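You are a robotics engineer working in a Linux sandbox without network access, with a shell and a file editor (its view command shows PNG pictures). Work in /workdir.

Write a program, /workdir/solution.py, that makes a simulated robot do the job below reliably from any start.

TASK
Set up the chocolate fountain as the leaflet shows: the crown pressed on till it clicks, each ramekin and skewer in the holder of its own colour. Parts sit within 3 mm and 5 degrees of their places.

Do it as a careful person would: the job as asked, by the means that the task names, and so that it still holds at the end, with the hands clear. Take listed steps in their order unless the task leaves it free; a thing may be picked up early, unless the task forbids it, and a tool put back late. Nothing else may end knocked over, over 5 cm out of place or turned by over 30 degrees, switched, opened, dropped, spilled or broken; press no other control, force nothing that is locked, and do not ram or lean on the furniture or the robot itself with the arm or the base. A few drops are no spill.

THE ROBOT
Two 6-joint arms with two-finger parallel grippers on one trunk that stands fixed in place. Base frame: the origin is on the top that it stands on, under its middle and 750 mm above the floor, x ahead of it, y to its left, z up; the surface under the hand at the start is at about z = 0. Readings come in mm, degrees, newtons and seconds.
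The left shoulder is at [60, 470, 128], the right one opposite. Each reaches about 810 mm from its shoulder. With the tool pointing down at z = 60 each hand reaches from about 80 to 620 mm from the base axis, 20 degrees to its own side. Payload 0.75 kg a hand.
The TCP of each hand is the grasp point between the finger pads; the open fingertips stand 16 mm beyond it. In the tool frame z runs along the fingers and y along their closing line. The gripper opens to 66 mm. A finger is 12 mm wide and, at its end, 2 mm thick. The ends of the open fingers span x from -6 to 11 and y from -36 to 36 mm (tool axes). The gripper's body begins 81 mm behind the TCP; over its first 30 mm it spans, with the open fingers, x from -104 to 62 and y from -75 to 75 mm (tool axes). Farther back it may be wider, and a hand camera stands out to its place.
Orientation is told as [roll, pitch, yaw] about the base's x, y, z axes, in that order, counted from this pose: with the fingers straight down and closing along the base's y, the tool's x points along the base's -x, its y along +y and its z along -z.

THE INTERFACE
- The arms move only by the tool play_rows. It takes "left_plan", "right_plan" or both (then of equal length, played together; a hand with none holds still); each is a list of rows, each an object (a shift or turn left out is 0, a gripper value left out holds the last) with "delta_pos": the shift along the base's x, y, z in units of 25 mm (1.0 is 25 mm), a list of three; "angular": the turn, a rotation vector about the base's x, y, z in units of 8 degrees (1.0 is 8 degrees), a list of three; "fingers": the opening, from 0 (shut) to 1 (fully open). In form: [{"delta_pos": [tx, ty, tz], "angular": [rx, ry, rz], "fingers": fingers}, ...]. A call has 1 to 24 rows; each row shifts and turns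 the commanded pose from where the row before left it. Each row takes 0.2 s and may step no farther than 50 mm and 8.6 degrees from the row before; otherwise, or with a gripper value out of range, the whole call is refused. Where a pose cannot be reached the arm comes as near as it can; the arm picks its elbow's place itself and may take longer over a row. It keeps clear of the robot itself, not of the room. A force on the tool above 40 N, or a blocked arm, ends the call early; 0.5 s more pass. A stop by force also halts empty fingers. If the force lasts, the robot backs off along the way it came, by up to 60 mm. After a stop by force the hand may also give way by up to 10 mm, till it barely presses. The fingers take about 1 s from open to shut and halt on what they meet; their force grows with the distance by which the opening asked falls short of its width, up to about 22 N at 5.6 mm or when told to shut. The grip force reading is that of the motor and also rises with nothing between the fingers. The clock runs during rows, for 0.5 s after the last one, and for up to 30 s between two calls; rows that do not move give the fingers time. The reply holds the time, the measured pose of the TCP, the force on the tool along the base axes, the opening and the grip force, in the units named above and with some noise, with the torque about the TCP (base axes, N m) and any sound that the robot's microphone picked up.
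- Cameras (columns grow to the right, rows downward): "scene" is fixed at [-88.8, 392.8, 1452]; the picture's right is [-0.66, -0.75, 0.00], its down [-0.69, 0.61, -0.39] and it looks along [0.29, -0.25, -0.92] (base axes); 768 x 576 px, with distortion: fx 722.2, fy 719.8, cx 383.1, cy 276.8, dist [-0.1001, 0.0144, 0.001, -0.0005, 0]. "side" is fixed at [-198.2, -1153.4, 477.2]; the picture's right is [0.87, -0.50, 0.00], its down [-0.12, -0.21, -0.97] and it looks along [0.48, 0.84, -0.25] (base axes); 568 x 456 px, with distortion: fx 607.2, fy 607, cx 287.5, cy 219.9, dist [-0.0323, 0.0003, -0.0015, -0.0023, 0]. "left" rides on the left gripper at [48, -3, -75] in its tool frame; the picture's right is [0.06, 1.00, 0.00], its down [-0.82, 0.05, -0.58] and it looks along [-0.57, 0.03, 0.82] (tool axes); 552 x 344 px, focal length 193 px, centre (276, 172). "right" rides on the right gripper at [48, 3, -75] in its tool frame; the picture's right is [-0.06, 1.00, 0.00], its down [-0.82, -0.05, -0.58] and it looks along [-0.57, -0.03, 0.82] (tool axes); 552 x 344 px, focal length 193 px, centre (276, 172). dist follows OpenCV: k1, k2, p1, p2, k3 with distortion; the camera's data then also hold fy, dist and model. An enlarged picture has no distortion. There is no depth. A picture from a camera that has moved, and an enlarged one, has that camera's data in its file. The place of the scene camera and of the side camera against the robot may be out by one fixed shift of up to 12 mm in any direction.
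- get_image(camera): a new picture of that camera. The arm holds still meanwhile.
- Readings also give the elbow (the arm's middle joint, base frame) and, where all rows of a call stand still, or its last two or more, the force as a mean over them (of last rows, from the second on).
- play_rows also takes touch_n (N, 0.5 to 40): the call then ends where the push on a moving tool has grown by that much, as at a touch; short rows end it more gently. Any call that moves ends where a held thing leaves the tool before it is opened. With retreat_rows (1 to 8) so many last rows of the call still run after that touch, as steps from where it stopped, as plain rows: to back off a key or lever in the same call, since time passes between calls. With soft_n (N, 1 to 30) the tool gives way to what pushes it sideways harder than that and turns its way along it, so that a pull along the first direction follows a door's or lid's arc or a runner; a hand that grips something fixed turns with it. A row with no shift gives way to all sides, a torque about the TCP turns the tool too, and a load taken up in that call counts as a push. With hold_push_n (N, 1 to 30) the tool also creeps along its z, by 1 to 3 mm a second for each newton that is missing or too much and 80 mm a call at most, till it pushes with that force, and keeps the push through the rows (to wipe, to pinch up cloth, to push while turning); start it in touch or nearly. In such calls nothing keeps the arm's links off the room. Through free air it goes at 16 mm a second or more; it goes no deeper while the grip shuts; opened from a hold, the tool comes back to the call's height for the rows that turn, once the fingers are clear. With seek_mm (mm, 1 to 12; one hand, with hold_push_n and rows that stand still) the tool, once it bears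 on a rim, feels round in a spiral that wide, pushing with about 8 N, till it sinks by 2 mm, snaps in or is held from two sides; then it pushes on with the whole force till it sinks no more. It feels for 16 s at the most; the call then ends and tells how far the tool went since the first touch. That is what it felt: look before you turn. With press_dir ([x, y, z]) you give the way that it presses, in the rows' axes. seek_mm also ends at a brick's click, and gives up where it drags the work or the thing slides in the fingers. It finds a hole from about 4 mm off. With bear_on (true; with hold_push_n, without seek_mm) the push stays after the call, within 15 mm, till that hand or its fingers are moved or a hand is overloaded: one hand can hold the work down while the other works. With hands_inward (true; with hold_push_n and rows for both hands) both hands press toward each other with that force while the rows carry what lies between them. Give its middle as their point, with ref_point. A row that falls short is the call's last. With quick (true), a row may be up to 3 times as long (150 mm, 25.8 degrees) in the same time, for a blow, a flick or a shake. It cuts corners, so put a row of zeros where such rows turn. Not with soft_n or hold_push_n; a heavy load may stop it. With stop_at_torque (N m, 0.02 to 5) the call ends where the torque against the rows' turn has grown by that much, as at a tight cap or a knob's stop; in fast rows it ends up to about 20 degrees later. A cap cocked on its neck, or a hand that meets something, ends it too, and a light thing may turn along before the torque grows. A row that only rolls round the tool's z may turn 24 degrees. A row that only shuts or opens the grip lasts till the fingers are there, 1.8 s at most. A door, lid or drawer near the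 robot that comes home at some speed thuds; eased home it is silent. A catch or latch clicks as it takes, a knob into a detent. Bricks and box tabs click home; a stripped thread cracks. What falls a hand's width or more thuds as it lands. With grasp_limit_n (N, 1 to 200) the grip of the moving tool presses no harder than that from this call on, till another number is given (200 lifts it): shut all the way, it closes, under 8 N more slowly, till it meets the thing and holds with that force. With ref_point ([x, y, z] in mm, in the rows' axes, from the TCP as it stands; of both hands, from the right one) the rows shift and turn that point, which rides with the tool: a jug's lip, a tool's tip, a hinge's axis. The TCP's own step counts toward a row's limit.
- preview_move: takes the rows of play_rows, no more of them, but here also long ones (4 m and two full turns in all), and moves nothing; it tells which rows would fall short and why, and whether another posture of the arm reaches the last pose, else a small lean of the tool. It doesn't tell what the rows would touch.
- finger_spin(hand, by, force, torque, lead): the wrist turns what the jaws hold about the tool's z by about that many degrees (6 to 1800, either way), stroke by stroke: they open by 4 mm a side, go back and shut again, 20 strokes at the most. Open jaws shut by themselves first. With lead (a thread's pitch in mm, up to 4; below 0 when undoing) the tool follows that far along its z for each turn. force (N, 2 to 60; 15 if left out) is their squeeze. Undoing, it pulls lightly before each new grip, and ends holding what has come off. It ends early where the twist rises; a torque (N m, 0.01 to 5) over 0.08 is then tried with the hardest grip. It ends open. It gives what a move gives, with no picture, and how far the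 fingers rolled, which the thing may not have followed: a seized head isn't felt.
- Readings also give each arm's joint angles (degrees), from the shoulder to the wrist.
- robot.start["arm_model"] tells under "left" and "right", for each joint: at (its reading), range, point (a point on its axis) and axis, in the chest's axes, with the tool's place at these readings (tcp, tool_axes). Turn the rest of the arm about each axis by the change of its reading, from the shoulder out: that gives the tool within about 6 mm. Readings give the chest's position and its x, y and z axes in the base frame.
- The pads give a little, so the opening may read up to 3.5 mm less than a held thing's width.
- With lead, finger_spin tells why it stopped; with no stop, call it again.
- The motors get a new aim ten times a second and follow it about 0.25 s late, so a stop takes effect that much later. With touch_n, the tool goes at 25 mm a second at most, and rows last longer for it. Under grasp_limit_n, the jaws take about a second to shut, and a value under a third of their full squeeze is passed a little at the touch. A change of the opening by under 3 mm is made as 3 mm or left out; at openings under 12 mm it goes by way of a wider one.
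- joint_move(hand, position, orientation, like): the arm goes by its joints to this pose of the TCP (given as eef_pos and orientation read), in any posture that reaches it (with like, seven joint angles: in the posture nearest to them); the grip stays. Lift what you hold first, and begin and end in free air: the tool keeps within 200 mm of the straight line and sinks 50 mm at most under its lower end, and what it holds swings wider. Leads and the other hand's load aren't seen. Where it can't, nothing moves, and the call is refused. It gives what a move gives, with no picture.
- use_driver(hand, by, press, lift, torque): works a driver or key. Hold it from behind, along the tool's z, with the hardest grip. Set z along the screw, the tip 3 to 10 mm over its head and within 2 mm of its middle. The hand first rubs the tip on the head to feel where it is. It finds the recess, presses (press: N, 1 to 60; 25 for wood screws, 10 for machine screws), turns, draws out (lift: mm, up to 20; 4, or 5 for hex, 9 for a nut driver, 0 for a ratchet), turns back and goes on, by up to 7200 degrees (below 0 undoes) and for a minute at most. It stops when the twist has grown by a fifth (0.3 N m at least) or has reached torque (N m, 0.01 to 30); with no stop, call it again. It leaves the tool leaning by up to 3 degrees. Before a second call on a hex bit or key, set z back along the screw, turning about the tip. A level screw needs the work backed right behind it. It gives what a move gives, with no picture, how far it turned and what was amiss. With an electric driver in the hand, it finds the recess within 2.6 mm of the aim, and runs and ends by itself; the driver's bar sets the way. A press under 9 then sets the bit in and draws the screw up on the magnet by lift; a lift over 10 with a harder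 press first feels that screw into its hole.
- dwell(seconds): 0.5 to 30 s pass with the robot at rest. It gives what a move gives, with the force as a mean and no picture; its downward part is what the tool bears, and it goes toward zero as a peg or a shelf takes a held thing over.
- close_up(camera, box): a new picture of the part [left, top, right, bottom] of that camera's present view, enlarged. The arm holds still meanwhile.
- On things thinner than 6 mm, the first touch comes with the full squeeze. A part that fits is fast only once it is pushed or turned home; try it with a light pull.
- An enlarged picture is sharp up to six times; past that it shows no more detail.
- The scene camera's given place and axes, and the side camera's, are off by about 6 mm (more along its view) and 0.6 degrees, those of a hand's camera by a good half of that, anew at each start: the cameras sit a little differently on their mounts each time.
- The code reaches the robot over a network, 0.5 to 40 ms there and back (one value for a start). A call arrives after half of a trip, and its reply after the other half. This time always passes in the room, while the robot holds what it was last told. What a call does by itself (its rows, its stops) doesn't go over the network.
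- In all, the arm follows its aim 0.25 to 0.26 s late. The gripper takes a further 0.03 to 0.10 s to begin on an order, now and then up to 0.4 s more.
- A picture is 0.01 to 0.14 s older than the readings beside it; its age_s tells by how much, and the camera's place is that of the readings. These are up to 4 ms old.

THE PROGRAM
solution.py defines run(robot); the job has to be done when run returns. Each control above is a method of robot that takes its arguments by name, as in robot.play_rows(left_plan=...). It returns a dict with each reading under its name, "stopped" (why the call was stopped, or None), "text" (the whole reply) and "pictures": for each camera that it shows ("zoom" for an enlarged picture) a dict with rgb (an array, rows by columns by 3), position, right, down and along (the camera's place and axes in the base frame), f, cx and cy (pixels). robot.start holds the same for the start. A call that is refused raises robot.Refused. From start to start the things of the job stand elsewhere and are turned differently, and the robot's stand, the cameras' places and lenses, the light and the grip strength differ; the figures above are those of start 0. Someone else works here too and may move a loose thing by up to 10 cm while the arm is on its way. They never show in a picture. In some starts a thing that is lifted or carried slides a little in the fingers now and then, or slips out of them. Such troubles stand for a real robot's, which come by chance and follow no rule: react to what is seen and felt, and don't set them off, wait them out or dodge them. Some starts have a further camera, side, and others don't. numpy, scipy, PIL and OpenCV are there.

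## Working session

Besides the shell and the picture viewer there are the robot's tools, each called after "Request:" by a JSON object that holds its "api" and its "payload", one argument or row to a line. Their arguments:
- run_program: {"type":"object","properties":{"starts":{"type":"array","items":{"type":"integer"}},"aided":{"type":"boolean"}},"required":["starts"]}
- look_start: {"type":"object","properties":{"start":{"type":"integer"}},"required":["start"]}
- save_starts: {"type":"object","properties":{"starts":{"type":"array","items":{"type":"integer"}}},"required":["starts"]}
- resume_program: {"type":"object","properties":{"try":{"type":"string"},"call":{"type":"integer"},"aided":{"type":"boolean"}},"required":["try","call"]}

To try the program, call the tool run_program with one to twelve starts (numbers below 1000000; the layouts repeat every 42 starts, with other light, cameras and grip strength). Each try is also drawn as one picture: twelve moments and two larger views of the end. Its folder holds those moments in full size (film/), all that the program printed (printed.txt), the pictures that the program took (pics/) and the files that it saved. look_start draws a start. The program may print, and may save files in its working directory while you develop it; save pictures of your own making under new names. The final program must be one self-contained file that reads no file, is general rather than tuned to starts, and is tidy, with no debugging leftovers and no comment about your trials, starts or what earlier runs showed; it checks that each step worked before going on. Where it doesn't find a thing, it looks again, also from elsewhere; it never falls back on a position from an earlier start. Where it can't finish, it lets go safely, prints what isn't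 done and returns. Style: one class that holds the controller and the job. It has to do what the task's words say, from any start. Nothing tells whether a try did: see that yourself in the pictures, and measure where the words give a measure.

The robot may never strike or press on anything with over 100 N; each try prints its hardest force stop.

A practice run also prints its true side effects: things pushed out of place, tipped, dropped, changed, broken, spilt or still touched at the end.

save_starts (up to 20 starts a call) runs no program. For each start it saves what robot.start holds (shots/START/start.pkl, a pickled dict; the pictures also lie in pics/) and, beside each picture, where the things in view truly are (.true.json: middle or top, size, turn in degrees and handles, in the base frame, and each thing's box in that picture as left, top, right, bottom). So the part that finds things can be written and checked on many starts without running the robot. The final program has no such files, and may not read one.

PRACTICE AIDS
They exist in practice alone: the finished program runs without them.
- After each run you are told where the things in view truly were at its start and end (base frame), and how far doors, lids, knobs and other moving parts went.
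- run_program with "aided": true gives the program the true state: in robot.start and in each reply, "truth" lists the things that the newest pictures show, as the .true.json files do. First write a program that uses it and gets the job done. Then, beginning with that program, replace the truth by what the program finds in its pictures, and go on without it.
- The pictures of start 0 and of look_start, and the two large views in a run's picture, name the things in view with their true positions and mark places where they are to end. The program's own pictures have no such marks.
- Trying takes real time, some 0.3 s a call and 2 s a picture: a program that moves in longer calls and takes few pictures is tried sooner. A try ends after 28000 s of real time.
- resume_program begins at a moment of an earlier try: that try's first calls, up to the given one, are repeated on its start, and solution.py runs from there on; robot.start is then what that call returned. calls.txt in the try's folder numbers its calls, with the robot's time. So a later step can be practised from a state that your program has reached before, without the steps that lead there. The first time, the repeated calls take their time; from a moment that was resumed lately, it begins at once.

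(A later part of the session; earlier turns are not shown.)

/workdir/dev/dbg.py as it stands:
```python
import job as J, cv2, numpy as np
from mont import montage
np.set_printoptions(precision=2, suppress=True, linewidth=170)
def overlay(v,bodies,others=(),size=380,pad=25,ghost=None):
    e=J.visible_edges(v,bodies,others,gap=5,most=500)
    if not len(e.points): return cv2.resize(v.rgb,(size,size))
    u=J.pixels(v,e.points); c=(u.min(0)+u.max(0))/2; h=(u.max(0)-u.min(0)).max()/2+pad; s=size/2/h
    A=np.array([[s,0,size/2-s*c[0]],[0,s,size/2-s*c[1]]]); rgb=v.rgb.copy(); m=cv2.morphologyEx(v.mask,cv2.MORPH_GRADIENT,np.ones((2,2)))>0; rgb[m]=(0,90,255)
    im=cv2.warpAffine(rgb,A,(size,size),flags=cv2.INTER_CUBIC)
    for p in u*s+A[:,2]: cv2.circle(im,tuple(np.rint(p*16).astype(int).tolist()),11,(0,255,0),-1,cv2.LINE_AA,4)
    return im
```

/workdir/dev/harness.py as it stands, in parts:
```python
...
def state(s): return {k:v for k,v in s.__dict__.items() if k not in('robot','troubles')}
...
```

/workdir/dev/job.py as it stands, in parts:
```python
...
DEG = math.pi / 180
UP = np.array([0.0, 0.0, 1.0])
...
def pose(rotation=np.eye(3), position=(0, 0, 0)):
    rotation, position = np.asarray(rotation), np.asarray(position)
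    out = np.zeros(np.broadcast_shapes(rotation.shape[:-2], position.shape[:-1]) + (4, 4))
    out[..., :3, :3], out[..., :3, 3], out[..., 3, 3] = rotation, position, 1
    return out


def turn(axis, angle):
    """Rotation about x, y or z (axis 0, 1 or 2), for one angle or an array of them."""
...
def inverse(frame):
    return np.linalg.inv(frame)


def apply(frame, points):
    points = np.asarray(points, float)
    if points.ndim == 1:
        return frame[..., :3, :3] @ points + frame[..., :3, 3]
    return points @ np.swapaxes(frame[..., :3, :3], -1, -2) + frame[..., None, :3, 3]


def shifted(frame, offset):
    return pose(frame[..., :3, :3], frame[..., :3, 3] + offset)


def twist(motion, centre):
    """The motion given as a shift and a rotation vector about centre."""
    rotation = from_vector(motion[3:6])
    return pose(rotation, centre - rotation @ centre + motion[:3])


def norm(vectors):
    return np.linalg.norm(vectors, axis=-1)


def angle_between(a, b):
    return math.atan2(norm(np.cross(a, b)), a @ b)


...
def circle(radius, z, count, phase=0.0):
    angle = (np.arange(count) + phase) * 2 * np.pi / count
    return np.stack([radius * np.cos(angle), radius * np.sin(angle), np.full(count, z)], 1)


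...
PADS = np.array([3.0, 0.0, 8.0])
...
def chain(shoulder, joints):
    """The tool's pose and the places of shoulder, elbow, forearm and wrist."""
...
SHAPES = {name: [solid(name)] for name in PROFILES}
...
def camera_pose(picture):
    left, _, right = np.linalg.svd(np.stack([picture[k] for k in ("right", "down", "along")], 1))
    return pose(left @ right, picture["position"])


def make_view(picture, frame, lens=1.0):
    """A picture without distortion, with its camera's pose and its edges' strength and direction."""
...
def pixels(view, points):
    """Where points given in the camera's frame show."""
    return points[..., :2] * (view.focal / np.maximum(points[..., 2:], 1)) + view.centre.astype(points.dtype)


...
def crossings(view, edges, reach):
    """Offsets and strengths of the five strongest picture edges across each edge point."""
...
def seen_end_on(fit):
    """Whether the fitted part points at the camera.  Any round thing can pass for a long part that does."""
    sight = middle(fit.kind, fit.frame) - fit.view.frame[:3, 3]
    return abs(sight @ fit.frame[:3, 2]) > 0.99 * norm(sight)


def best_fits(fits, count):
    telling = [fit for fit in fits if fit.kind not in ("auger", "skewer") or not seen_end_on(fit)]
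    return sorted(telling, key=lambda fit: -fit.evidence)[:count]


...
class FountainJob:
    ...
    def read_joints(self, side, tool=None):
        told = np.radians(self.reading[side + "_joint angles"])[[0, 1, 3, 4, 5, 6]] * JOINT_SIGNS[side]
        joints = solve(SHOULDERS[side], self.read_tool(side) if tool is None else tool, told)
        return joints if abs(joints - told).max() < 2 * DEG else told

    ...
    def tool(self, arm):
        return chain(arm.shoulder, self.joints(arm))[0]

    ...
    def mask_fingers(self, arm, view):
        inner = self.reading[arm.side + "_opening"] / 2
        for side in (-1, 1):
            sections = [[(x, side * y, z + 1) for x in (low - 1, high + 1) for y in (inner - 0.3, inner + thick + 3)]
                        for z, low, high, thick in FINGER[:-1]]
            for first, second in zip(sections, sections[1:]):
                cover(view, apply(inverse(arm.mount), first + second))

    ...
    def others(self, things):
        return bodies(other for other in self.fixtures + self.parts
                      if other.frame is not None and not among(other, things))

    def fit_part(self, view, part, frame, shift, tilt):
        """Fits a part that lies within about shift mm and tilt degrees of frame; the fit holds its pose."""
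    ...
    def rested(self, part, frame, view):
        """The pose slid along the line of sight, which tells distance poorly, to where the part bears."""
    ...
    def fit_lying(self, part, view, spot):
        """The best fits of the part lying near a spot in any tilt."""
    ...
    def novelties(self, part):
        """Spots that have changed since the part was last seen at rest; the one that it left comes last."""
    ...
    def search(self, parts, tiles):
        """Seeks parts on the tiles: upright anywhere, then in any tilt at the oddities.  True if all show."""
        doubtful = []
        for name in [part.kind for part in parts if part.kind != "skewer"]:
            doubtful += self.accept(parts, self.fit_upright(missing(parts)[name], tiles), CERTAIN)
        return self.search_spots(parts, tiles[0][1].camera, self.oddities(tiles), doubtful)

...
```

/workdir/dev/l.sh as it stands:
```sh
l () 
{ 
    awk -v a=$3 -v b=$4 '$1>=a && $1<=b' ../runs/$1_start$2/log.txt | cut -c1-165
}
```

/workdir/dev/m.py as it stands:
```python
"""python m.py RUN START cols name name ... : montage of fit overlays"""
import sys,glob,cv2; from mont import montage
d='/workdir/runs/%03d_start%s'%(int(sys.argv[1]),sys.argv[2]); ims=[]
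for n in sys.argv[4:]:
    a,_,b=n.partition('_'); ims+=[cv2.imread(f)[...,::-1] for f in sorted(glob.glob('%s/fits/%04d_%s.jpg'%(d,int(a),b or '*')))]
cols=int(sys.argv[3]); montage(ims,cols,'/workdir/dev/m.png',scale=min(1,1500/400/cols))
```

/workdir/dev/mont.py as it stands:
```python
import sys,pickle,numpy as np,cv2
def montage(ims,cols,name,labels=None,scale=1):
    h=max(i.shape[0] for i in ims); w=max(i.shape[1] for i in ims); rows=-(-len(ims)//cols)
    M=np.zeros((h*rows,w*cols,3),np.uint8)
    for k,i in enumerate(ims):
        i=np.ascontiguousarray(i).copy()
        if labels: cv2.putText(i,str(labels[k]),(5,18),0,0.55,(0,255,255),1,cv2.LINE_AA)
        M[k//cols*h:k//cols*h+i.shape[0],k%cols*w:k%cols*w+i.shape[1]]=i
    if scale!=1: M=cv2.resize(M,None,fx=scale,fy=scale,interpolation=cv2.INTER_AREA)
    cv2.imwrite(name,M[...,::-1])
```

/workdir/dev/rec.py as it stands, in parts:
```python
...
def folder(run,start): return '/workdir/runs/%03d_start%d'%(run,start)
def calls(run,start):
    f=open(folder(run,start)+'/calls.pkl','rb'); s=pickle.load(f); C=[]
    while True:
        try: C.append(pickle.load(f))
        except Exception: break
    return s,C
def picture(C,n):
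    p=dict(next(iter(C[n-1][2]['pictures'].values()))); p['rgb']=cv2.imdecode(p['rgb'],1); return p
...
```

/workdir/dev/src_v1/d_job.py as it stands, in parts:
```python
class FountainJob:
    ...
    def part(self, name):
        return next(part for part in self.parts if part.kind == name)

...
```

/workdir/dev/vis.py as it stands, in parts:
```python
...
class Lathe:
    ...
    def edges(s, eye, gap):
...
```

```bash
cd /workdir/dev; . ./l.sh; l 035 120 168 262 | cut -c1-170; cp m.png m1.png; python m.py 35 120 4 183 185 196 204 209 229 234 360 367
```

```text
 169    locate align plate score 0.73 n 73 [ 0.   0.  -0.2] [ 0.02  0.1  -0.05] sd [0.26 0.21 0.25]
 169    fit look_at left basin 0.57 n600 [341.9  71.5  77.9] t0.1 moved [-0.7 -1.3 -0.7] 0.2deg
 169    fit look_at left basin 0.57 n600 [341.9  71.5  77.9] t0.0 moved [-0.8 -1.3 -0.6] 0.3deg
 169 DONE basin [-0.  -1.2 -0.1] t0.1
 169 INSTALL auger [440.6 444.1  24. ] t0.2 318s
 171   travel left [ 50. -15.  85.   0. 100.   0.] err [1.3 1.5 2.9]
 172   plan ('left', 20, 0.0) 0.0s
 173   travel left [ -3. -10. 107.  -2.  63.   4.] err [-1.6  0.3  0.5]
 174    fit look_at left auger 0.65 n217 [442.  444.4  24.7] t0.5 moved [0.7 0.  0.7] 0.6deg
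 178   settle 1 [0.5 0.2 0. ]
 179   grip 0 -> 7.6
 181    fit look_in_hand left auger 0.60 n195 [442.  444.   58.3] t0.4 moved [ 0.6  0.4 -0.5] 0.1deg
 182   travel left [-55.  13.  69.   1.  78.  -3.] err [-2.9 -1.5  0.6]
 183    fit look_in_hand left auger 0.45 n208 [338.4  70.9 119.9] t0.5 moved [ 0.  -0.2  1.1] 0.4deg
 183    locate align plate score 0.49 n 428 [-0.4 -1.2 -0.2] [0.54 0.05 0.07] sd [0.16 0.17 0.26]
 183 TROUBLE RuntimeError('out of reach') < install place glide line
 184   grip 0 -> 7.6
 184 INSTALL auger [410.  -11.9 172. ] t54.1 351s
 185    fit look_in_hand left auger 0.81 n114 [409.8 -13.  171.9] t54.1 moved [ 0.4 -0.3 -0.2] 0.3deg
 186   travel left [-40.  25.  55. -34.  99. -93.] err [1.4 0.6 0.3]
 187    fit look_in_hand left auger 0.84 n82 [344.4  73.8 116.7] t0.8 moved [ 0.  -0.1 -0.2] 0.1deg
 187    locate align plate score 0.59 n 480 [ 0.8 -0.4  0.8] [ 0.73 -0.09 -0.13] sd [0.12 0.12 0.23]
 189    fit look_in_hand left auger 0.86 n77 [341.7  74.  106.2] t0.5 moved [-0.1 -0.1 -0.2] 0.2deg
 189    locate align plate score 0.59 n 480 [-0.1 -0.4 -0.5] [ 0.7  -0.08 -0.09] sd [0.12 0.12 0.22]
 190   settle 1 [0.4 0.3 0.1]
 191   push to 6 h 5.0 off [-0.4  0.8] F [15.0, -12.6, 5.0]
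 192   push to -3 h -2.8 off [-0.3  0.3] F [13.4, -11.8, 3.8]
 196    locate align plate score 0.63 n 600 [-0.1 -0.1 -0.5] [ 0.64 -0.09  0.1 ] sd [0.08 0.08 0.19]
 196    fit look_at left auger 0.19 n183 [340.8  76.2  78.3] t2.2 moved [-1.6  0.7  0.2] 2.0deg
 196    fit look_at left auger 0.46 n145 [329.1  58.7  79.7] t11.7 moved [-5.2 -1.8  0.1] 11.8deg
 196 NOT SEATED auger [-12.9 -14.   -2.3] t11.7
 196 INSTALL auger [329.1  58.7  79.7] t11.7 371s
 197   travel left [ 50. -15.  85.   0. 100.   0.] err [ 1.9  0.7 -0.7]
 199    fit review scene auger 0.18 n279 [329.   53.7  79.7] t13.3 moved [-0.1 -2.8 -0.3] 1.8deg
 200    fit review scene auger 0.18 n280 [329.5  52.   80.3] t15.0 moved [ 0.  -2.1 -0.3] 3.8deg
 200 LOST auger [329.1  58.7  79.7] t11.7
 201    fit find_again scene auger 0.23 n288 [352.5  50.6  80.1] t13.7 moved [ 5.5 -7.  -0.1] 14.5deg
 202    fit find_again scene auger 0.20 n292 [354.3  55.9  83.4] t13.0 moved [ 2.4 -4.2 -0.5] 13.0deg
 202   new [[322, 12, 26], [470, 470, 24]]
 204   note auger 0.65 ev 0.65 [362.9 101.9  99.4] t73.0 slid 35.0 new 1.00
 204 FOUND auger [362.9 101.9  99.4] t73.0 None
 204 NOT SEATED auger [21.  29.1 17.4] t73.0
 204   plan ('right', 40, 0.6) 0.3s
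 206   swing right [ 28. -11. 122. -13. -13. -12.] [ 28. -11. 122. -14. -13.  -9.]
 207   travel right [ 58.  27. 134. -15. -90. -26.] err [-8.5  5.5 -0.5]
 208    fit look_at right auger 0.61 n50 [363.2 103.   95.1] t73.7 moved [ 1.2  0.2 -5.1] 1.2deg
 208    fit look_at right auger 0.62 n99 [353.5  83.7  93.9] t69.9 moved [ -9.5 -16.5  -1.8] 3.3deg
 210   travel right [ 57.  29. 133. -16. -92. -25.] err [-4.2  1.8 -0.4]
 211    fit look_at right auger 0.60 n43 [363.9 105.6  94.9] t74.7 moved [ 1.5  1.6 -1.3] 1.4deg
 211    fit look_at right auger 0.60 n54 [364.6 100.1  90. ] t71.2 moved [ 0.9 -1.2 -2.1] 2.8deg
 215   settle 1 [-1.   0.6 -0.8]
 216   grip 0 -> 19.3
 216 TROUBLE RuntimeError('the grip on the auger failed') < install fetch close_in
 220   swing right [  8.  -9. 112.  -7.  13.  -8.] [  7.  -9. 112.  -8.  13.  -6.]
 221   travel right [-50. -15.  85.   0. 100.   0.] err [ 0.4 -1.5 -1.9]
 222    locate review_base plate score 0.83 n 600 [0.  0.1 0. ] [-0.    0.   -0.02] sd [0.08 0.07 0.1 ]
 224    fit review scene auger 0.34 n149 [366.3  99.8  95.7] t75.2 moved [ 2.6 -6.1  0.2] 0.6deg
 225    fit review scene auger 0.51 n281 [370.5  91.1  84.2] t65.0 moved [ 7.1 -9.7  0.5] 9.9deg
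 226 LOST auger [363.9 105.6  94.9] t74.7
 226 INSTALL auger None 464s
 228    fit find_again scene auger 0.62 n267 [364.5  80.1  83.3] t65.4 moved [  1.  -20.8  -0.8] 9.5deg
 229    fit find_again scene auger 0.18 n288 [345.2  65.8  80.1] t7.2 moved [-1.9  0.4 -2.5] 7.2deg
 229   note auger 0.62 ev 0.62 [362.2  79.3  89.9] t65.4 slid 7.0 new 1.00
 229 FOUND auger [362.2  79.3  89.9] t65.4 None
 229 NOT SEATED auger [20.2  6.6  7.9] t65.4
 229   plan ('right', 40, 0.8) 0.3s
 231   swing right [ 36.  -2. 115.  26. -11.  -8.] [ 36.  -2. 115.  26. -11.  -8.]
 232   travel right [ 80.  23. 133.  36. -85.   1.] err [1.2 2.6 2. ]
 233    fit look_at right auger 0.59 n91 [359.9  77.1  85.5] t63.7 moved [-1.  -2.2 -2.6] 1.8deg
 233    fit look_at right auger 0.64 n85 [362.4  77.6  83.6] t63.7 moved [ 0.5 -0.8 -4.4] 1.7deg
 237   settle 1 [-0.1 -0.6 -0.2]
 238   grip 0 -> 18.5
 238 TROUBLE RuntimeError('the grip on the auger failed') < install fetch close_in
 242   swing right [ 17.  -5. 109.  20.  14.  -6.] [ 17.  -5. 109.  19.  13.  -5.]
 243   travel right [-50. -15.  85.   0. 100.   0.] err [-1.   1.7 -0.1]
 244    locate review_base plate score 0.82 n 600 [0.  0.1 0. ] [-0.    0.   -0.02] sd [0.08 0.07 0.1 ]
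 247 INSTALL auger [359.9  77.1  85.5] t63.7 494s
 249 NOT SEATED auger [17.9  4.3  3.5] t63.7
 249   plan ('left', 40, 1.4) 0.3s
 251   travel left [-84.  37.  55.  47.  91.   7.] err [-0.9  0.  -0.3]
 252    fit look_at left auger 0.56 n137 [361.5  79.7  86.1] t64.1 moved [0.7 3.1 0.2] 1.0deg
 252    fit look_at left auger 0.56 n142 [361.5  79.4  86.1] t64.3 moved [0.7 2.6 0. ] 0.9deg
 257   settle 2 [ 0.7 -0.7  0.7]
 258   grip 0 -> 19.8
 258 TROUBLE RuntimeError('the grip on the auger failed') < install fetch close_in
 262   travel left [ 50. -15.  85.   0. 100.   0.] err [ 0.8  0.8 -0.4]
```

View /workdir/dev/m.png

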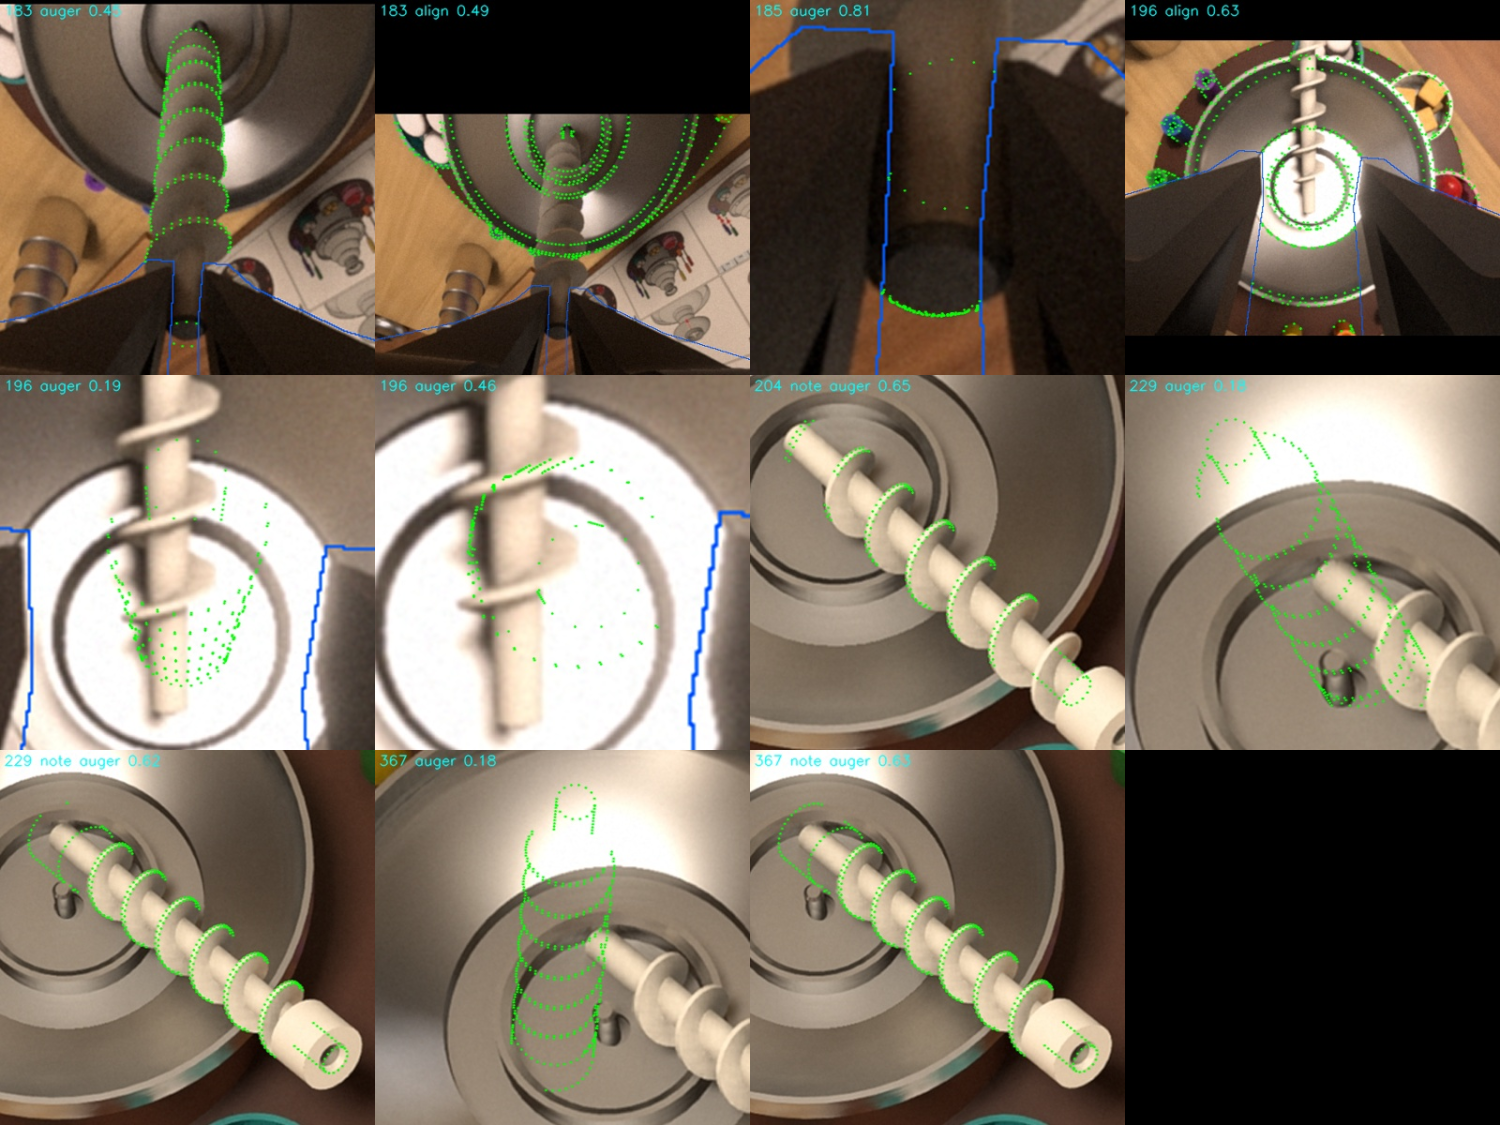

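```bash
cd /workdir/dev; ls ../runs/035_start120 | grep state | tr '\n' ' '; cat > /tmp/a2.py <<'E'
import sys; sys.path.insert(0,'/workdir/dev')
import glob,re,pickle,numpy as np,cv2,time
cv2.setNumThreads(1)
import job as J, rec
from job import *
def hand_view(s,C,n,side):
    arm=s.arms[side]; pic=rec.picture(C,n)
    s.reading=next(C[k][2] for k in range(n-1,-1,-1) if side+'_opening' in C[k][2])
    told=s.read_joints(side,camera_pose(pic)@inverse(arm.told_mount))
    view=make_view(pic,chain(arm.shoulder,told+arm.offsets)[0]@arm.mount,arm.lens); view.told=told; view.camera=side
    s.mask_fingers(arm,view); return view
if __name__=='__main__':
  for d in sorted(glob.glob('/workdir/runs/03[0-5]_start*'))[int(sys.argv[1])::2]:
    run,start=map(int,re.findall(r'\d+',d.split('/')[-1])); L=open(d+'/log.txt').read()
    n0=int(re.search(r'(\d+) INSTALL auger',L).group(1))
    ms=re.findall(r'(\d+)    fit look_in_hand (\w+) auger ([\d.]+) n(\d+) \[([^\]]*)\] t([\d.]+)',L)[:2]
    if not ms: continue
    s=rec.state(run,start,'%04d'%n0); _,C=rec.calls(run,start); part=next(p for p in s.parts if p.kind=='auger')
    for m in ms:
        n,side=int(m[0]),m[1]; arm=s.arms[side]; arm.part=part
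        view=hand_view(s,C,n,side); tool=view.frame@inverse(arm.mount); F=pose(position=np.array(m[4].split(),float)); part.frame=F; hold=inverse(tool)@F
        f0=s.fit_part(view,part,F,1.2,2.5)
        G=[shifted(F,-k*UP) for k in (8,20,32,44)]+[tool@twist(np.r_[0,0,0,0,w*DEG,0],PADS)@hold for w in range(-60,61,15)]
        fs=[s.fit_part(view,part,g,4,6) for g in G]
        out=[(round(f.score,2),round(f.evidence,2),len(f.edges.points),round(float(angle_between(f.frame[:3,2],UP)/DEG)),round(float(norm(f.frame[:3,3]-F[:3,3]))),'E'*bool(seen_end_on(f))) for f in fs if norm(f.frame[:3,3]-f0.frame[:3,3])>4]
        out.sort(reverse=True)
        print(run,start,n,'true %.2f %.2f n%d'%(f0.score,f0.evidence,len(f0.edges.points)),out[:3],flush=True)
E
(python /tmp/a2.py 0 > /tmp/o0.txt & python /tmp/a2.py 1 > /tmp/o1.txt; wait); sort -k5 /tmp/o0.txt /tmp/o1.txt | cut -c1-150 | head -50
```

```text
state_0073.pkl state_0095.pkl state_0120.pkl state_0143.pkl state_0169.pkl state_0183t.pkl state_0184.pkl state_0196.pkl state_0202n.pkl state_0216t.pkl state_0226.pkl state_0238t.pkl state_0247.pkl state_0258t.pkl state_0266.pkl state_0277t.pkl state_0286.pkl state_0289n.pkl state_0360t.pkl state_0364.pkl state_0371t.pkl state_0379.pkl state_0382n.pkl state_0394t.pkl state_0402.pkl state_0405n.pkl state_0420t.pkl 34 115 200 true 0.45 0.45 n190 [(0.54, 0.54, 106, 43, 99, 'E'), (0.43, 0.43, 133, 39, 82, 'E'), (0.42, 0.42, 187, 1, 4, '')]
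35 120 183 true 0.45 0.45 n209 [(0.82, 0.7, 64, 54, 121, 'E'), (0.75, 0.75, 112, 43, 101, 'E'), (0.45, 0.33, 25, 52, 129, 'E')]
30 90 188 true 0.46 0.46 n183 [(0.61, 0.61, 152, 46, 95, 'E'), (0.61, 0.61, 145, 46, 96, 'E'), (0.54, 0.5, 44, 63, 137, 'E')]
32 104 188 true 0.46 0.46 n193 [(0.8, 0.63, 35, 54, 121, 'E'), (0.8, 0.44, 35, 51, 127, 'E'), (0.76, 0.76, 114, 44, 102, 'E')]
30 92 194 true 0.47 0.47 n193 [(0.78, 0.74, 61, 55, 123, 'E'), (0.69, 0.69, 106, 48, 109, 'E'), (0.67, 0.67, 58, 54, 133, 'E')]
34 114 193 true 0.48 0.48 n204 [(0.76, 0.76, 107, 44, 104, 'E'), (0.75, 0.68, 70, 54, 119, 'E'), (0.68, 0.66, 44, 51, 128, 'E')]
35 122 192 true 0.50 0.50 n202 [(0.67, 0.37, 21, 49, 122, 'E'), (0.48, 0.48, 119, 41, 93, 'E'), (0.44, 0.44, 198, 1, 13, '')]
30 93 180 true 0.50 0.50 n206 [(0.56, 0.56, 139, 34, 71, 'E'), (0.46, 0.46, 196, 1, 7, ''), (0.4, 0.4, 197, 0, 19, '')]
33 108 195 true 0.51 0.51 n189 [(0.87, 0.86, 65, 52, 130, 'E'), (0.75, 0.75, 111, 44, 102, 'E'), (0.66, 0.65, 67, 55, 121, 'E')]
31 98 186 true 0.51 0.51 n191 [(0.67, 0.67, 135, 46, 102, 'E'), (0.64, 0.64, 157, 45, 100, 'E'), (0.56, 0.54, 44, 62, 140, 'E')]
34 112 187 true 0.51 0.51 n203 [(0.72, 0.72, 117, 44, 102, 'E'), (0.71, 0.71, 118, 44, 103, 'E'), (0.55, 0.54, 54, 62, 143, 'E')]
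31 95 186 true 0.52 0.52 n182 [(0.62, 0.62, 147, 46, 104, 'E'), (0.61, 0.61, 153, 45, 102, 'E'), (0.49, 0.49, 161, 0, 7, '')]
32 103 200 true 0.53 0.53 n193 [(0.84, 0.75, 53, 54, 117, 'E'), (0.53, 0.53, 134, 39, 86, 'E'), (0.51, 0.51, 21, 46, 109, 'E')]
33 106 181 true 0.53 0.53 n198 [(0.85, 0.81, 85, 44, 101, 'E'), (0.81, 0.79, 91, 44, 100, 'E'), (0.81, 0.48, 53, 53, 117, 'E')]
31 96 195 true 0.54 0.54 n156 [(0.72, 0.53, 44, 60, 136, 'E'), (0.54, 0.54, 139, 47, 110, 'E'), (0.51, 0.51, 149, 46, 109, 'E')]
33 111 224 true 0.55 0.55 n162 [(0.54, 0.54, 146, 0, 5, ''), (0.53, 0.53, 137, 0, 9, ''), (0.45, 0.45, 97, 0, 38, '')]
30 88 187 true 0.55 0.55 n203 [(0.83, 0.75, 66, 52, 114, 'E'), (0.61, 0.61, 97, 36, 74, 'E'), (0.6, 0.6, 140, 36, 73, 'E')]
31 99 196 true 0.56 0.56 n194 [(0.77, 0.68, 64, 53, 114, 'E'), (0.76, 0.76, 114, 44, 103, 'E'), (0.58, 0.57, 27, 49, 120, 'E')]
34 109 196 true 0.56 0.56 n196 [(0.83, 0.74, 59, 55, 122, 'E'), (0.77, 0.77, 123, 44, 100, 'E'), (0.75, 0.75, 116, 44, 101, 'E')]
32 101 185 true 0.56 0.56 n199 [(0.73, 0.73, 62, 52, 129, 'E'), (0.73, 0.67, 51, 61, 142, 'E'), (0.5, 0.5, 131, 38, 81, 'E')]
35 121 195 true 0.56 0.56 n210 [(0.87, 0.79, 63, 53, 117, 'E'), (0.85, 0.81, 71, 45, 104, 'E'), (0.61, 0.61, 126, 38, 80, 'E')]
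33 107 191 true 0.57 0.57 n174 [(0.69, 0.58, 67, 62, 140, 'E'), (0.6, 0.6, 98, 53, 125, 'E'), (0.57, 0.57, 151, 46, 99, 'E')]
35 118 192 true 0.57 0.57 n203 [(0.84, 0.76, 62, 53, 134, 'E'), (0.75, 0.7, 68, 56, 125, 'E'), (0.74, 0.74, 123, 44, 101, 'E')]
32 102 214 true 0.58 0.58 n189 [(0.82, 0.75, 68, 53, 133, 'E'), (0.8, 0.79, 58, 56, 123, 'E'), (0.77, 0.77, 109, 44, 101, 'E')]
30 89 199 true 0.59 0.59 n193 [(0.82, 0.82, 91, 44, 101, 'E'), (0.81, 0.81, 92, 44, 101, 'E'), (0.7, 0.39, 37, 55, 123, 'E')]
33 110 191 true 0.59 0.59 n196 [(0.76, 0.58, 60, 52, 116, 'E'), (0.56, 0.41, 26, 52, 130, 'E'), (0.55, 0.55, 126, 37, 78, 'E')]
31 97 200 true 0.59 0.59 n196 [(0.87, 0.52, 47, 53, 120, 'E'), (0.57, 0.57, 128, 39, 89, 'E'), (0.51, 0.51, 25, 53, 128, 'E')]
35 119 229 true 0.59 0.59 n202 [(0.78, 0.73, 71, 58, 129, 'E'), (0.65, 0.65, 124, 45, 101, 'E'), (0.58, 0.58, 122, 47, 107, 'E')]
34 116 226 true 0.60 0.60 n204 [(0.63, 0.63, 124, 37, 78, 'E'), (0.58, 0.51, 38, 49, 106, 'E'), (0.54, 0.54, 209, 1, 5, '')]
32 105 212 true 0.60 0.60 n207 [(0.76, 0.76, 125, 45, 105, 'E'), (0.76, 0.76, 124, 45, 105, 'E'), (0.76, 0.74, 24, 65, 152, 'E')]
35 120 181 true 0.61 0.61 n194 [(0.87, 0.77, 62, 54, 121, 'E'), (0.63, 0.44, 51, 51, 127, 'E'), (0.51, 0.51, 188, 0, 14, '')]
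34 113 218 true 0.61 0.61 n198 [(0.84, 0.78, 67, 54, 119, 'E'), (0.78, 0.78, 108, 44, 103, 'E'), (0.76, 0.76, 108, 44, 103, 'E')]
31 94 190 true 0.62 0.62 n197 [(0.77, 0.77, 65, 52, 114, 'E'), (0.72, 0.7, 59, 50, 123, 'E'), (0.62, 0.62, 135, 36, 74, 'E')]
30 91 185 true 0.62 0.62 n209 [(0.81, 0.69, 73, 57, 124, 'E'), (0.53, 0.49, 90, 47, 108, 'E'), (0.5, 0.5, 137, 41, 86, 'E')]
32 100 229 true 0.63 0.63 n201 [(0.86, 0.8, 56, 54, 121, 'E'), (0.81, 0.81, 99, 43, 104, 'E'), (0.59, 0.59, 121, 38, 82, 'E')]
35 117 197 true 0.64 0.64 n197 [(0.84, 0.56, 57, 45, 103, 'E'), (0.7, 0.67, 52, 53, 118, 'E'), (0.53, 0.53, 194, 0, 16, '')]
34 114 191 true 0.65 0.65 n191 [(0.87, 0.83, 60, 54, 118, 'E'), (0.61, 0.35, 44, 50, 125, 'E'), (0.57, 0.57, 190, 1, 11, '')]
30 90 186 true 0.66 0.66 n173 [(0.69, 0.69, 148, 3, 17, ''), (0.66, 0.66, 131, 3, 24, ''), (0.63, 0.63, 93, 52, 114, 'E')]
30 92 192 true 0.66 0.66 n193 [(0.9, 0.87, 65, 54, 122, 'E'), (0.58, 0.58, 74, 43, 91, 'E'), (0.56, 0.56, 86, 42, 91, 'E')]
35 122 190 true 0.67 0.67 n190 [(0.59, 0.59, 126, 36, 78, 'E'), (0.55, 0.55, 188, 1, 22, ''), (0.52, 0.52, 136, 35, 74, 'E')]
32 104 186 true 0.68 0.68 n188 [(0.86, 0.6, 43, 54, 121, 'E'), (0.57, 0.57, 109, 41, 88, 'E'), (0.54, 0.54, 175, 1, 22, '')]
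32 101 183 true 0.68 0.68 n194 [(0.9, 0.89, 74, 53, 118, 'E'), (0.59, 0.59, 82, 41, 86, 'E'), (0.57, 0.57, 178, 0, 22, '')]
30 93 178 true 0.68 0.68 n195 [(0.62, 0.62, 102, 39, 81, 'E'), (0.59, 0.59, 185, 1, 19, ''), (0.53, 0.53, 173, 1, 32, '')]
31 96 193 true 0.69 0.69 n156 [(0.67, 0.67, 137, 1, 6, ''), (0.67, 0.54, 53, 57, 127, 'E'), (0.66, 0.66, 139, 1, 7, '')]
34 116 224 true 0.69 0.69 n194 [(0.89, 0.8, 63, 52, 116, 'E'), (0.6, 0.6, 127, 37, 78, 'E'), (0.6, 0.6, 96, 37, 80, 'E')]
33 107 189 true 0.70 0.70 n169 [(0.82, 0.77, 45, 61, 139, 'E'), (0.66, 0.66, 145, 1, 15, ''), (0.65, 0.65, 125, 1, 24, '')]
33 111 222 true 0.71 0.71 n152 [(0.6, 0.6, 115, 1, 24, ''), (0.6, 0.34, 12, 59, 135, 'E'), (0.57, 0.57, 84, 1, 42, '')]
31 95 184 true 0.71 0.71 n167 [(0.71, 0.71, 30, 61, 139, 'E'), (0.69, 0.69, 151, 0, 6, ''), (0.67, 0.67, 146, 1, 12, '')]
35 117 195 true 0.71 0.71 n192 [(0.89, 0.51, 52, 53, 118, 'E'), (0.71, 0.41, 40, 49, 124, 'E'), (0.6, 0.6, 184, 0, 17, '')]
32 105 210 true 0.71 0.71 n193 [(0.74, 0.47, 32, 57, 129, 'E'), (0.66, 0.66, 166, 1, 15, ''), (0.59, 0.59, 118, 1, 39, '')]
```

```bash
cd /workdir/dev; cat > /tmp/a3.py <<'E'
import sys; sys.path.insert(0,'/workdir/dev'); sys.path.insert(0,'/tmp')
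from a2 import *
from mont import montage
ims=[]
for run,start,n in ((34,115,200),(30,90,188),(32,104,188),(35,117,197),(35,120,181),(34,114,193)):
    d=rec.folder(run,start); L=open(d+'/log.txt').read()
    n0=int(re.search(r'(\d+) INSTALL auger',L).group(1))
    m=re.search(r'%d    fit look_in_hand (\w+) auger ([\d.]+) n(\d+) \[([^\]]*)\] t([\d.]+)'%n,L).groups()
    s=rec.state(run,start,'%04d'%n0); _,C=rec.calls(run,start); part=next(p for p in s.parts if p.kind=='auger')
    side=m[0]; arm=s.arms[side]; arm.part=part
    view=hand_view(s,C,n,side); F=pose(position=np.array(m[3].split(),float)); part.frame=F
    f=s.fit_part(view,part,F,1.2,2.5)
    off,st=crossings(view,f.edges,5); hits=(st*np.exp(-.5*off**2)).max(1); px=pixels(view,f.edges.points)
    lo=px.min(0)-15; size=max((px.max(0)-lo)+15); k=500/size
    im=cv2.warpAffine(view.rgb,np.array([[k,0,-lo[0]*k+120],[0,k,-lo[1]*k]]),(500,500),flags=cv2.INTER_CUBIC); im=np.clip(im*1.3,0,255).astype(np.uint8)
    for p,h,w in zip((px-lo)*k+(120,0),hits,f.edges.weights): cv2.circle(im,tuple(p.astype(int)),2 if w>.6 else 1,(int(255*(1-h)),int(255*h),0),-1)
    loc=apply(inverse(f.frame),f.edges.world); hel=abs(norm(loc[:,:2])-10.5)<.05
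    print(run,start,n,'%.2f'%f.score,'top %.2f n%d'%(hits[hel&(f.edges.weights==1)].mean(),(hel&(f.edges.weights==1)).sum()),'low %.2f n%d'%(hits[hel&(f.edges.weights<1)].mean(),(hel&(f.edges.weights<1)).sum()),'rest %.2f n%d'%(hits[~hel].mean(),(~hel).sum()),'noise %.3f'%view.noise)
    ims.append(im)
montage(ims,3,'/workdir/dev/m.png')
E
python /tmp/a3.py
```

```text
34 115 200 0.45 top 0.57 n30 low 0.50 n30 rest 0.38 n130 noise 0.056
30 90 188 0.46 top 0.49 n5 low 0.69 n6 rest 0.38 n172 noise 0.068
32 104 188 0.46 top 0.58 n16 low 0.51 n16 rest 0.42 n161 noise 0.062
35 117 197 0.64 top 0.73 n10 low 0.61 n20 rest 0.60 n167 noise 0.059
35 120 181 0.61 top 0.64 n51 low 0.60 n55 rest 0.55 n88 noise 0.047
34 114 193 0.48 top 0.53 n8 low 0.49 n10 rest 0.42 n186 noise 0.057
```

View /workdir/dev/m.png

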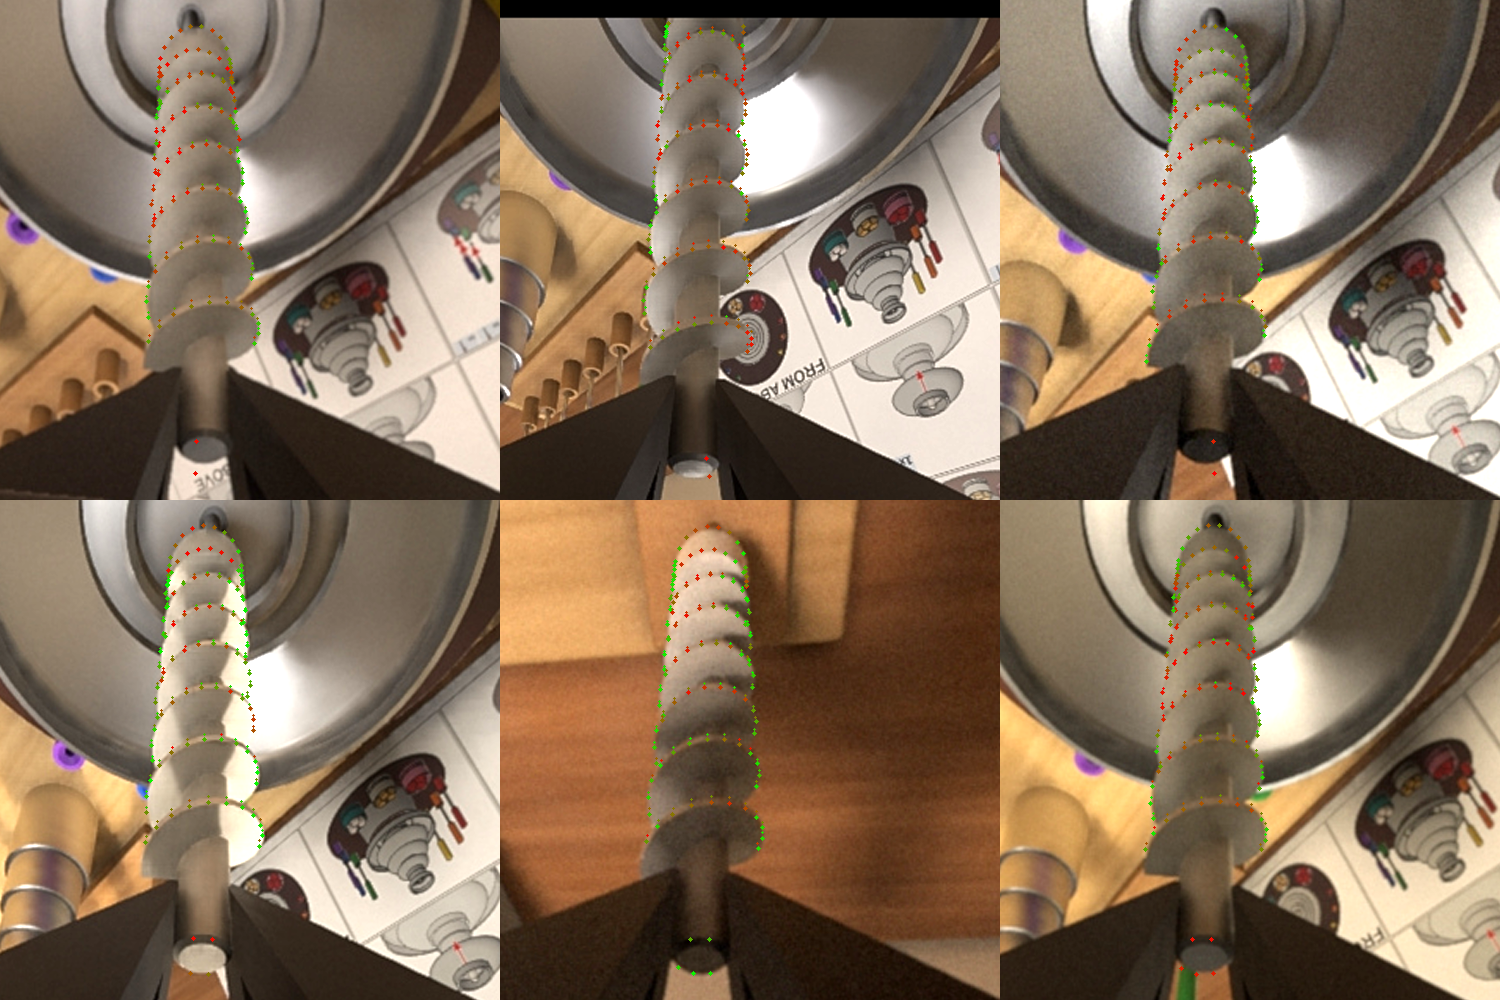

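```bash
cd /workdir/dev; cat > /tmp/a4.py <<'E'
import sys; sys.path.insert(0,'/workdir/dev'); sys.path.insert(0,'/tmp')
from a2 import *
import dbg
from mont import montage
def scene_view(s,C,n):
    pic=rec.picture(C,n); v=make_view(pic,s.scene_fix@camera_pose(pic)); v.camera='scene'; return v
if __name__=='__main__':
  ims=[]
  for tag,n,spot in (('0202n',203,(322,12,26)),('0382n',383,None),('0405n',406,None)):
    s=rec.state(35,120,tag); _,C=rec.calls(35,120); part=next(p for p in s.parts if p.kind=='auger')
    spots=s.novelties(part); print(np.round(spots))
    view=scene_view(s,C,n); t=time.time()
    fits=s.fit_lying(part,view,spots[0]); print('%.1fs'%(time.time()-t))
    for f in fits: print(' %.2f %.2f'%(f.score,f.evidence),f.frame[:3,3].round(),round(angle_between(f.frame[:3,2],UP)/DEG))
    f=fits[0]; out=[]
    for flip in (0,1):
        for k in (-17,-9,0,9,17):
            G=f.frame@pose(turn(0,np.pi*flip),(0,0,142*flip+k))
            g=s.fit_part(view,part,G,(3,3,5),5); out.append(g); print('   ',flip,k,'%.2f %.2f'%(g.score,g.evidence),g.frame[:3,3].round(),round(angle_between(g.frame[:3,2],UP)/DEG), s.rested(part,g.frame,view)[:3,3].round())
    g=best_fits(out,1)[0]
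    ims+=[dbg.overlay(view,[(SHAPES['auger'],x.frame)],s.others([part]),size=500) for x in (f,g)]
  montage(ims,3,'/workdir/dev/m.png')
E
python /tmp/a4.py
```

```text
[[323.  13.  26.]
 [471. 471.  24.]]
12.4s
 0.67 0.67 [296.  17.  32.] 87
 0.60 0.60 [374. 103.  61.] 73
 0.55 0.55 [295. -13.  69.] 113
 0.54 0.54 [290. -15.  86.] 114
 0.53 0.53 [380. 104.  25.] 79
    0 -17 0.73 0.68 [272.  11.  26.] 88 [272.  11.  26.]
    0 -9 0.58 0.58 [285.  10.  22.] 82 [285.  10.  22.]
    0 0 0.63 0.63 [295.  17.  32.] 87 [295.  17.  32.]
    0 9 0.52 0.52 [303.  24.  42.] 94 [303.  24.  42.]
    0 17 0.00 0.00 [310.  27.  33.] 87 [310.  27.  33.]
    1 -17 0.48 0.47 [395.  84.  39.] 97 [395.  84.  39.]
    1 -9 0.28 0.28 [397. 110.  40.] 89 [397. 110.  40.]
    1 0 0.00 0.00 [412.  98.  39.] 93 [412.  98.  39.]
    1 9 0.00 0.00 [419. 103.  39.] 93 [419. 103.  39.]
    1 17 0.00 0.00 [426. 108.  40.] 93 [426. 108.  40.]
[[336.  10.  30.]
 [394. 122. 102.]
 [471. 471.  24.]]
13.3s
 0.62 0.62 [381.  98.  59.] 66
 0.61 0.61 [380.  96.  63.] 66
 0.51 0.51 [315.  -5.  85.] 114
 0.48 0.48 [306. -17.  88.] 117
 0.48 0.48 [297. -19. 121.] 126
    0 -17 0.67 0.67 [390. 108.  52.] 66 [376. 103.  90.]
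    0 -9 0.66 0.66 [385. 101.  55.] 66 [369.  95.  98.]
    0 0 0.63 0.63 [382.  99.  62.] 66 [369.  95.  98.]
    0 9 0.63 0.63 [375.  89.  63.] 66 [364.  85.  92.]
    0 17 0.66 0.66 [371.  85.  69.] 66 [362.  81.  96.]
    1 -17 0.62 0.62 [312.   0. 107.] 114 [296.  -6. 149.]
    1 -9 0.65 0.65 [306.  -7. 109.] 113 [293. -12. 146.]
    1 0 0.66 0.66 [304.  -8. 117.] 114 [293. -12. 146.]
    1 9 0.68 0.68 [296. -19. 119.] 113 [286. -23. 147.]
    1 17 0.69 0.69 [294. -20. 127.] 114 [286. -23. 149.]
[[336.  10.  30.]
 [394. 120. 102.]
 [471. 471.  24.]]
13.3s
 0.66 0.66 [382. 100.  60.] 66
 0.62 0.62 [381. 100.  66.] 66
 0.50 0.50 [315.  -5.  85.] 115
 0.48 0.48 [297. -19. 120.] 126
 0.47 0.47 [383.  89.  36.] 68
    0 -17 0.67 0.67 [390. 109.  52.] 66 [374. 103.  96.]
    0 -9 0.66 0.66 [385. 101.  55.] 67 [369.  95.  98.]
    0 0 0.64 0.64 [382. 100.  62.] 66 [369.  95.  98.]
    0 9 0.63 0.63 [375.  88.  63.] 66 [365.  85.  92.]
    0 17 0.66 0.66 [372.  85.  68.] 66 [362.  81.  96.]
    1 -17 0.61 0.61 [313.   4. 109.] 114 [301.  -1. 142.]
    1 -9 0.62 0.62 [309.  -3. 112.] 114 [296.  -8. 148.]
    1 0 0.66 0.66 [304.  -9. 117.] 114 [294. -12. 146.]
    1 9 0.68 0.68 [297. -20. 119.] 113 [287. -23. 148.]
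    1 17 0.68 0.68 [294. -21. 127.] 114 [287. -23. 149.]
```

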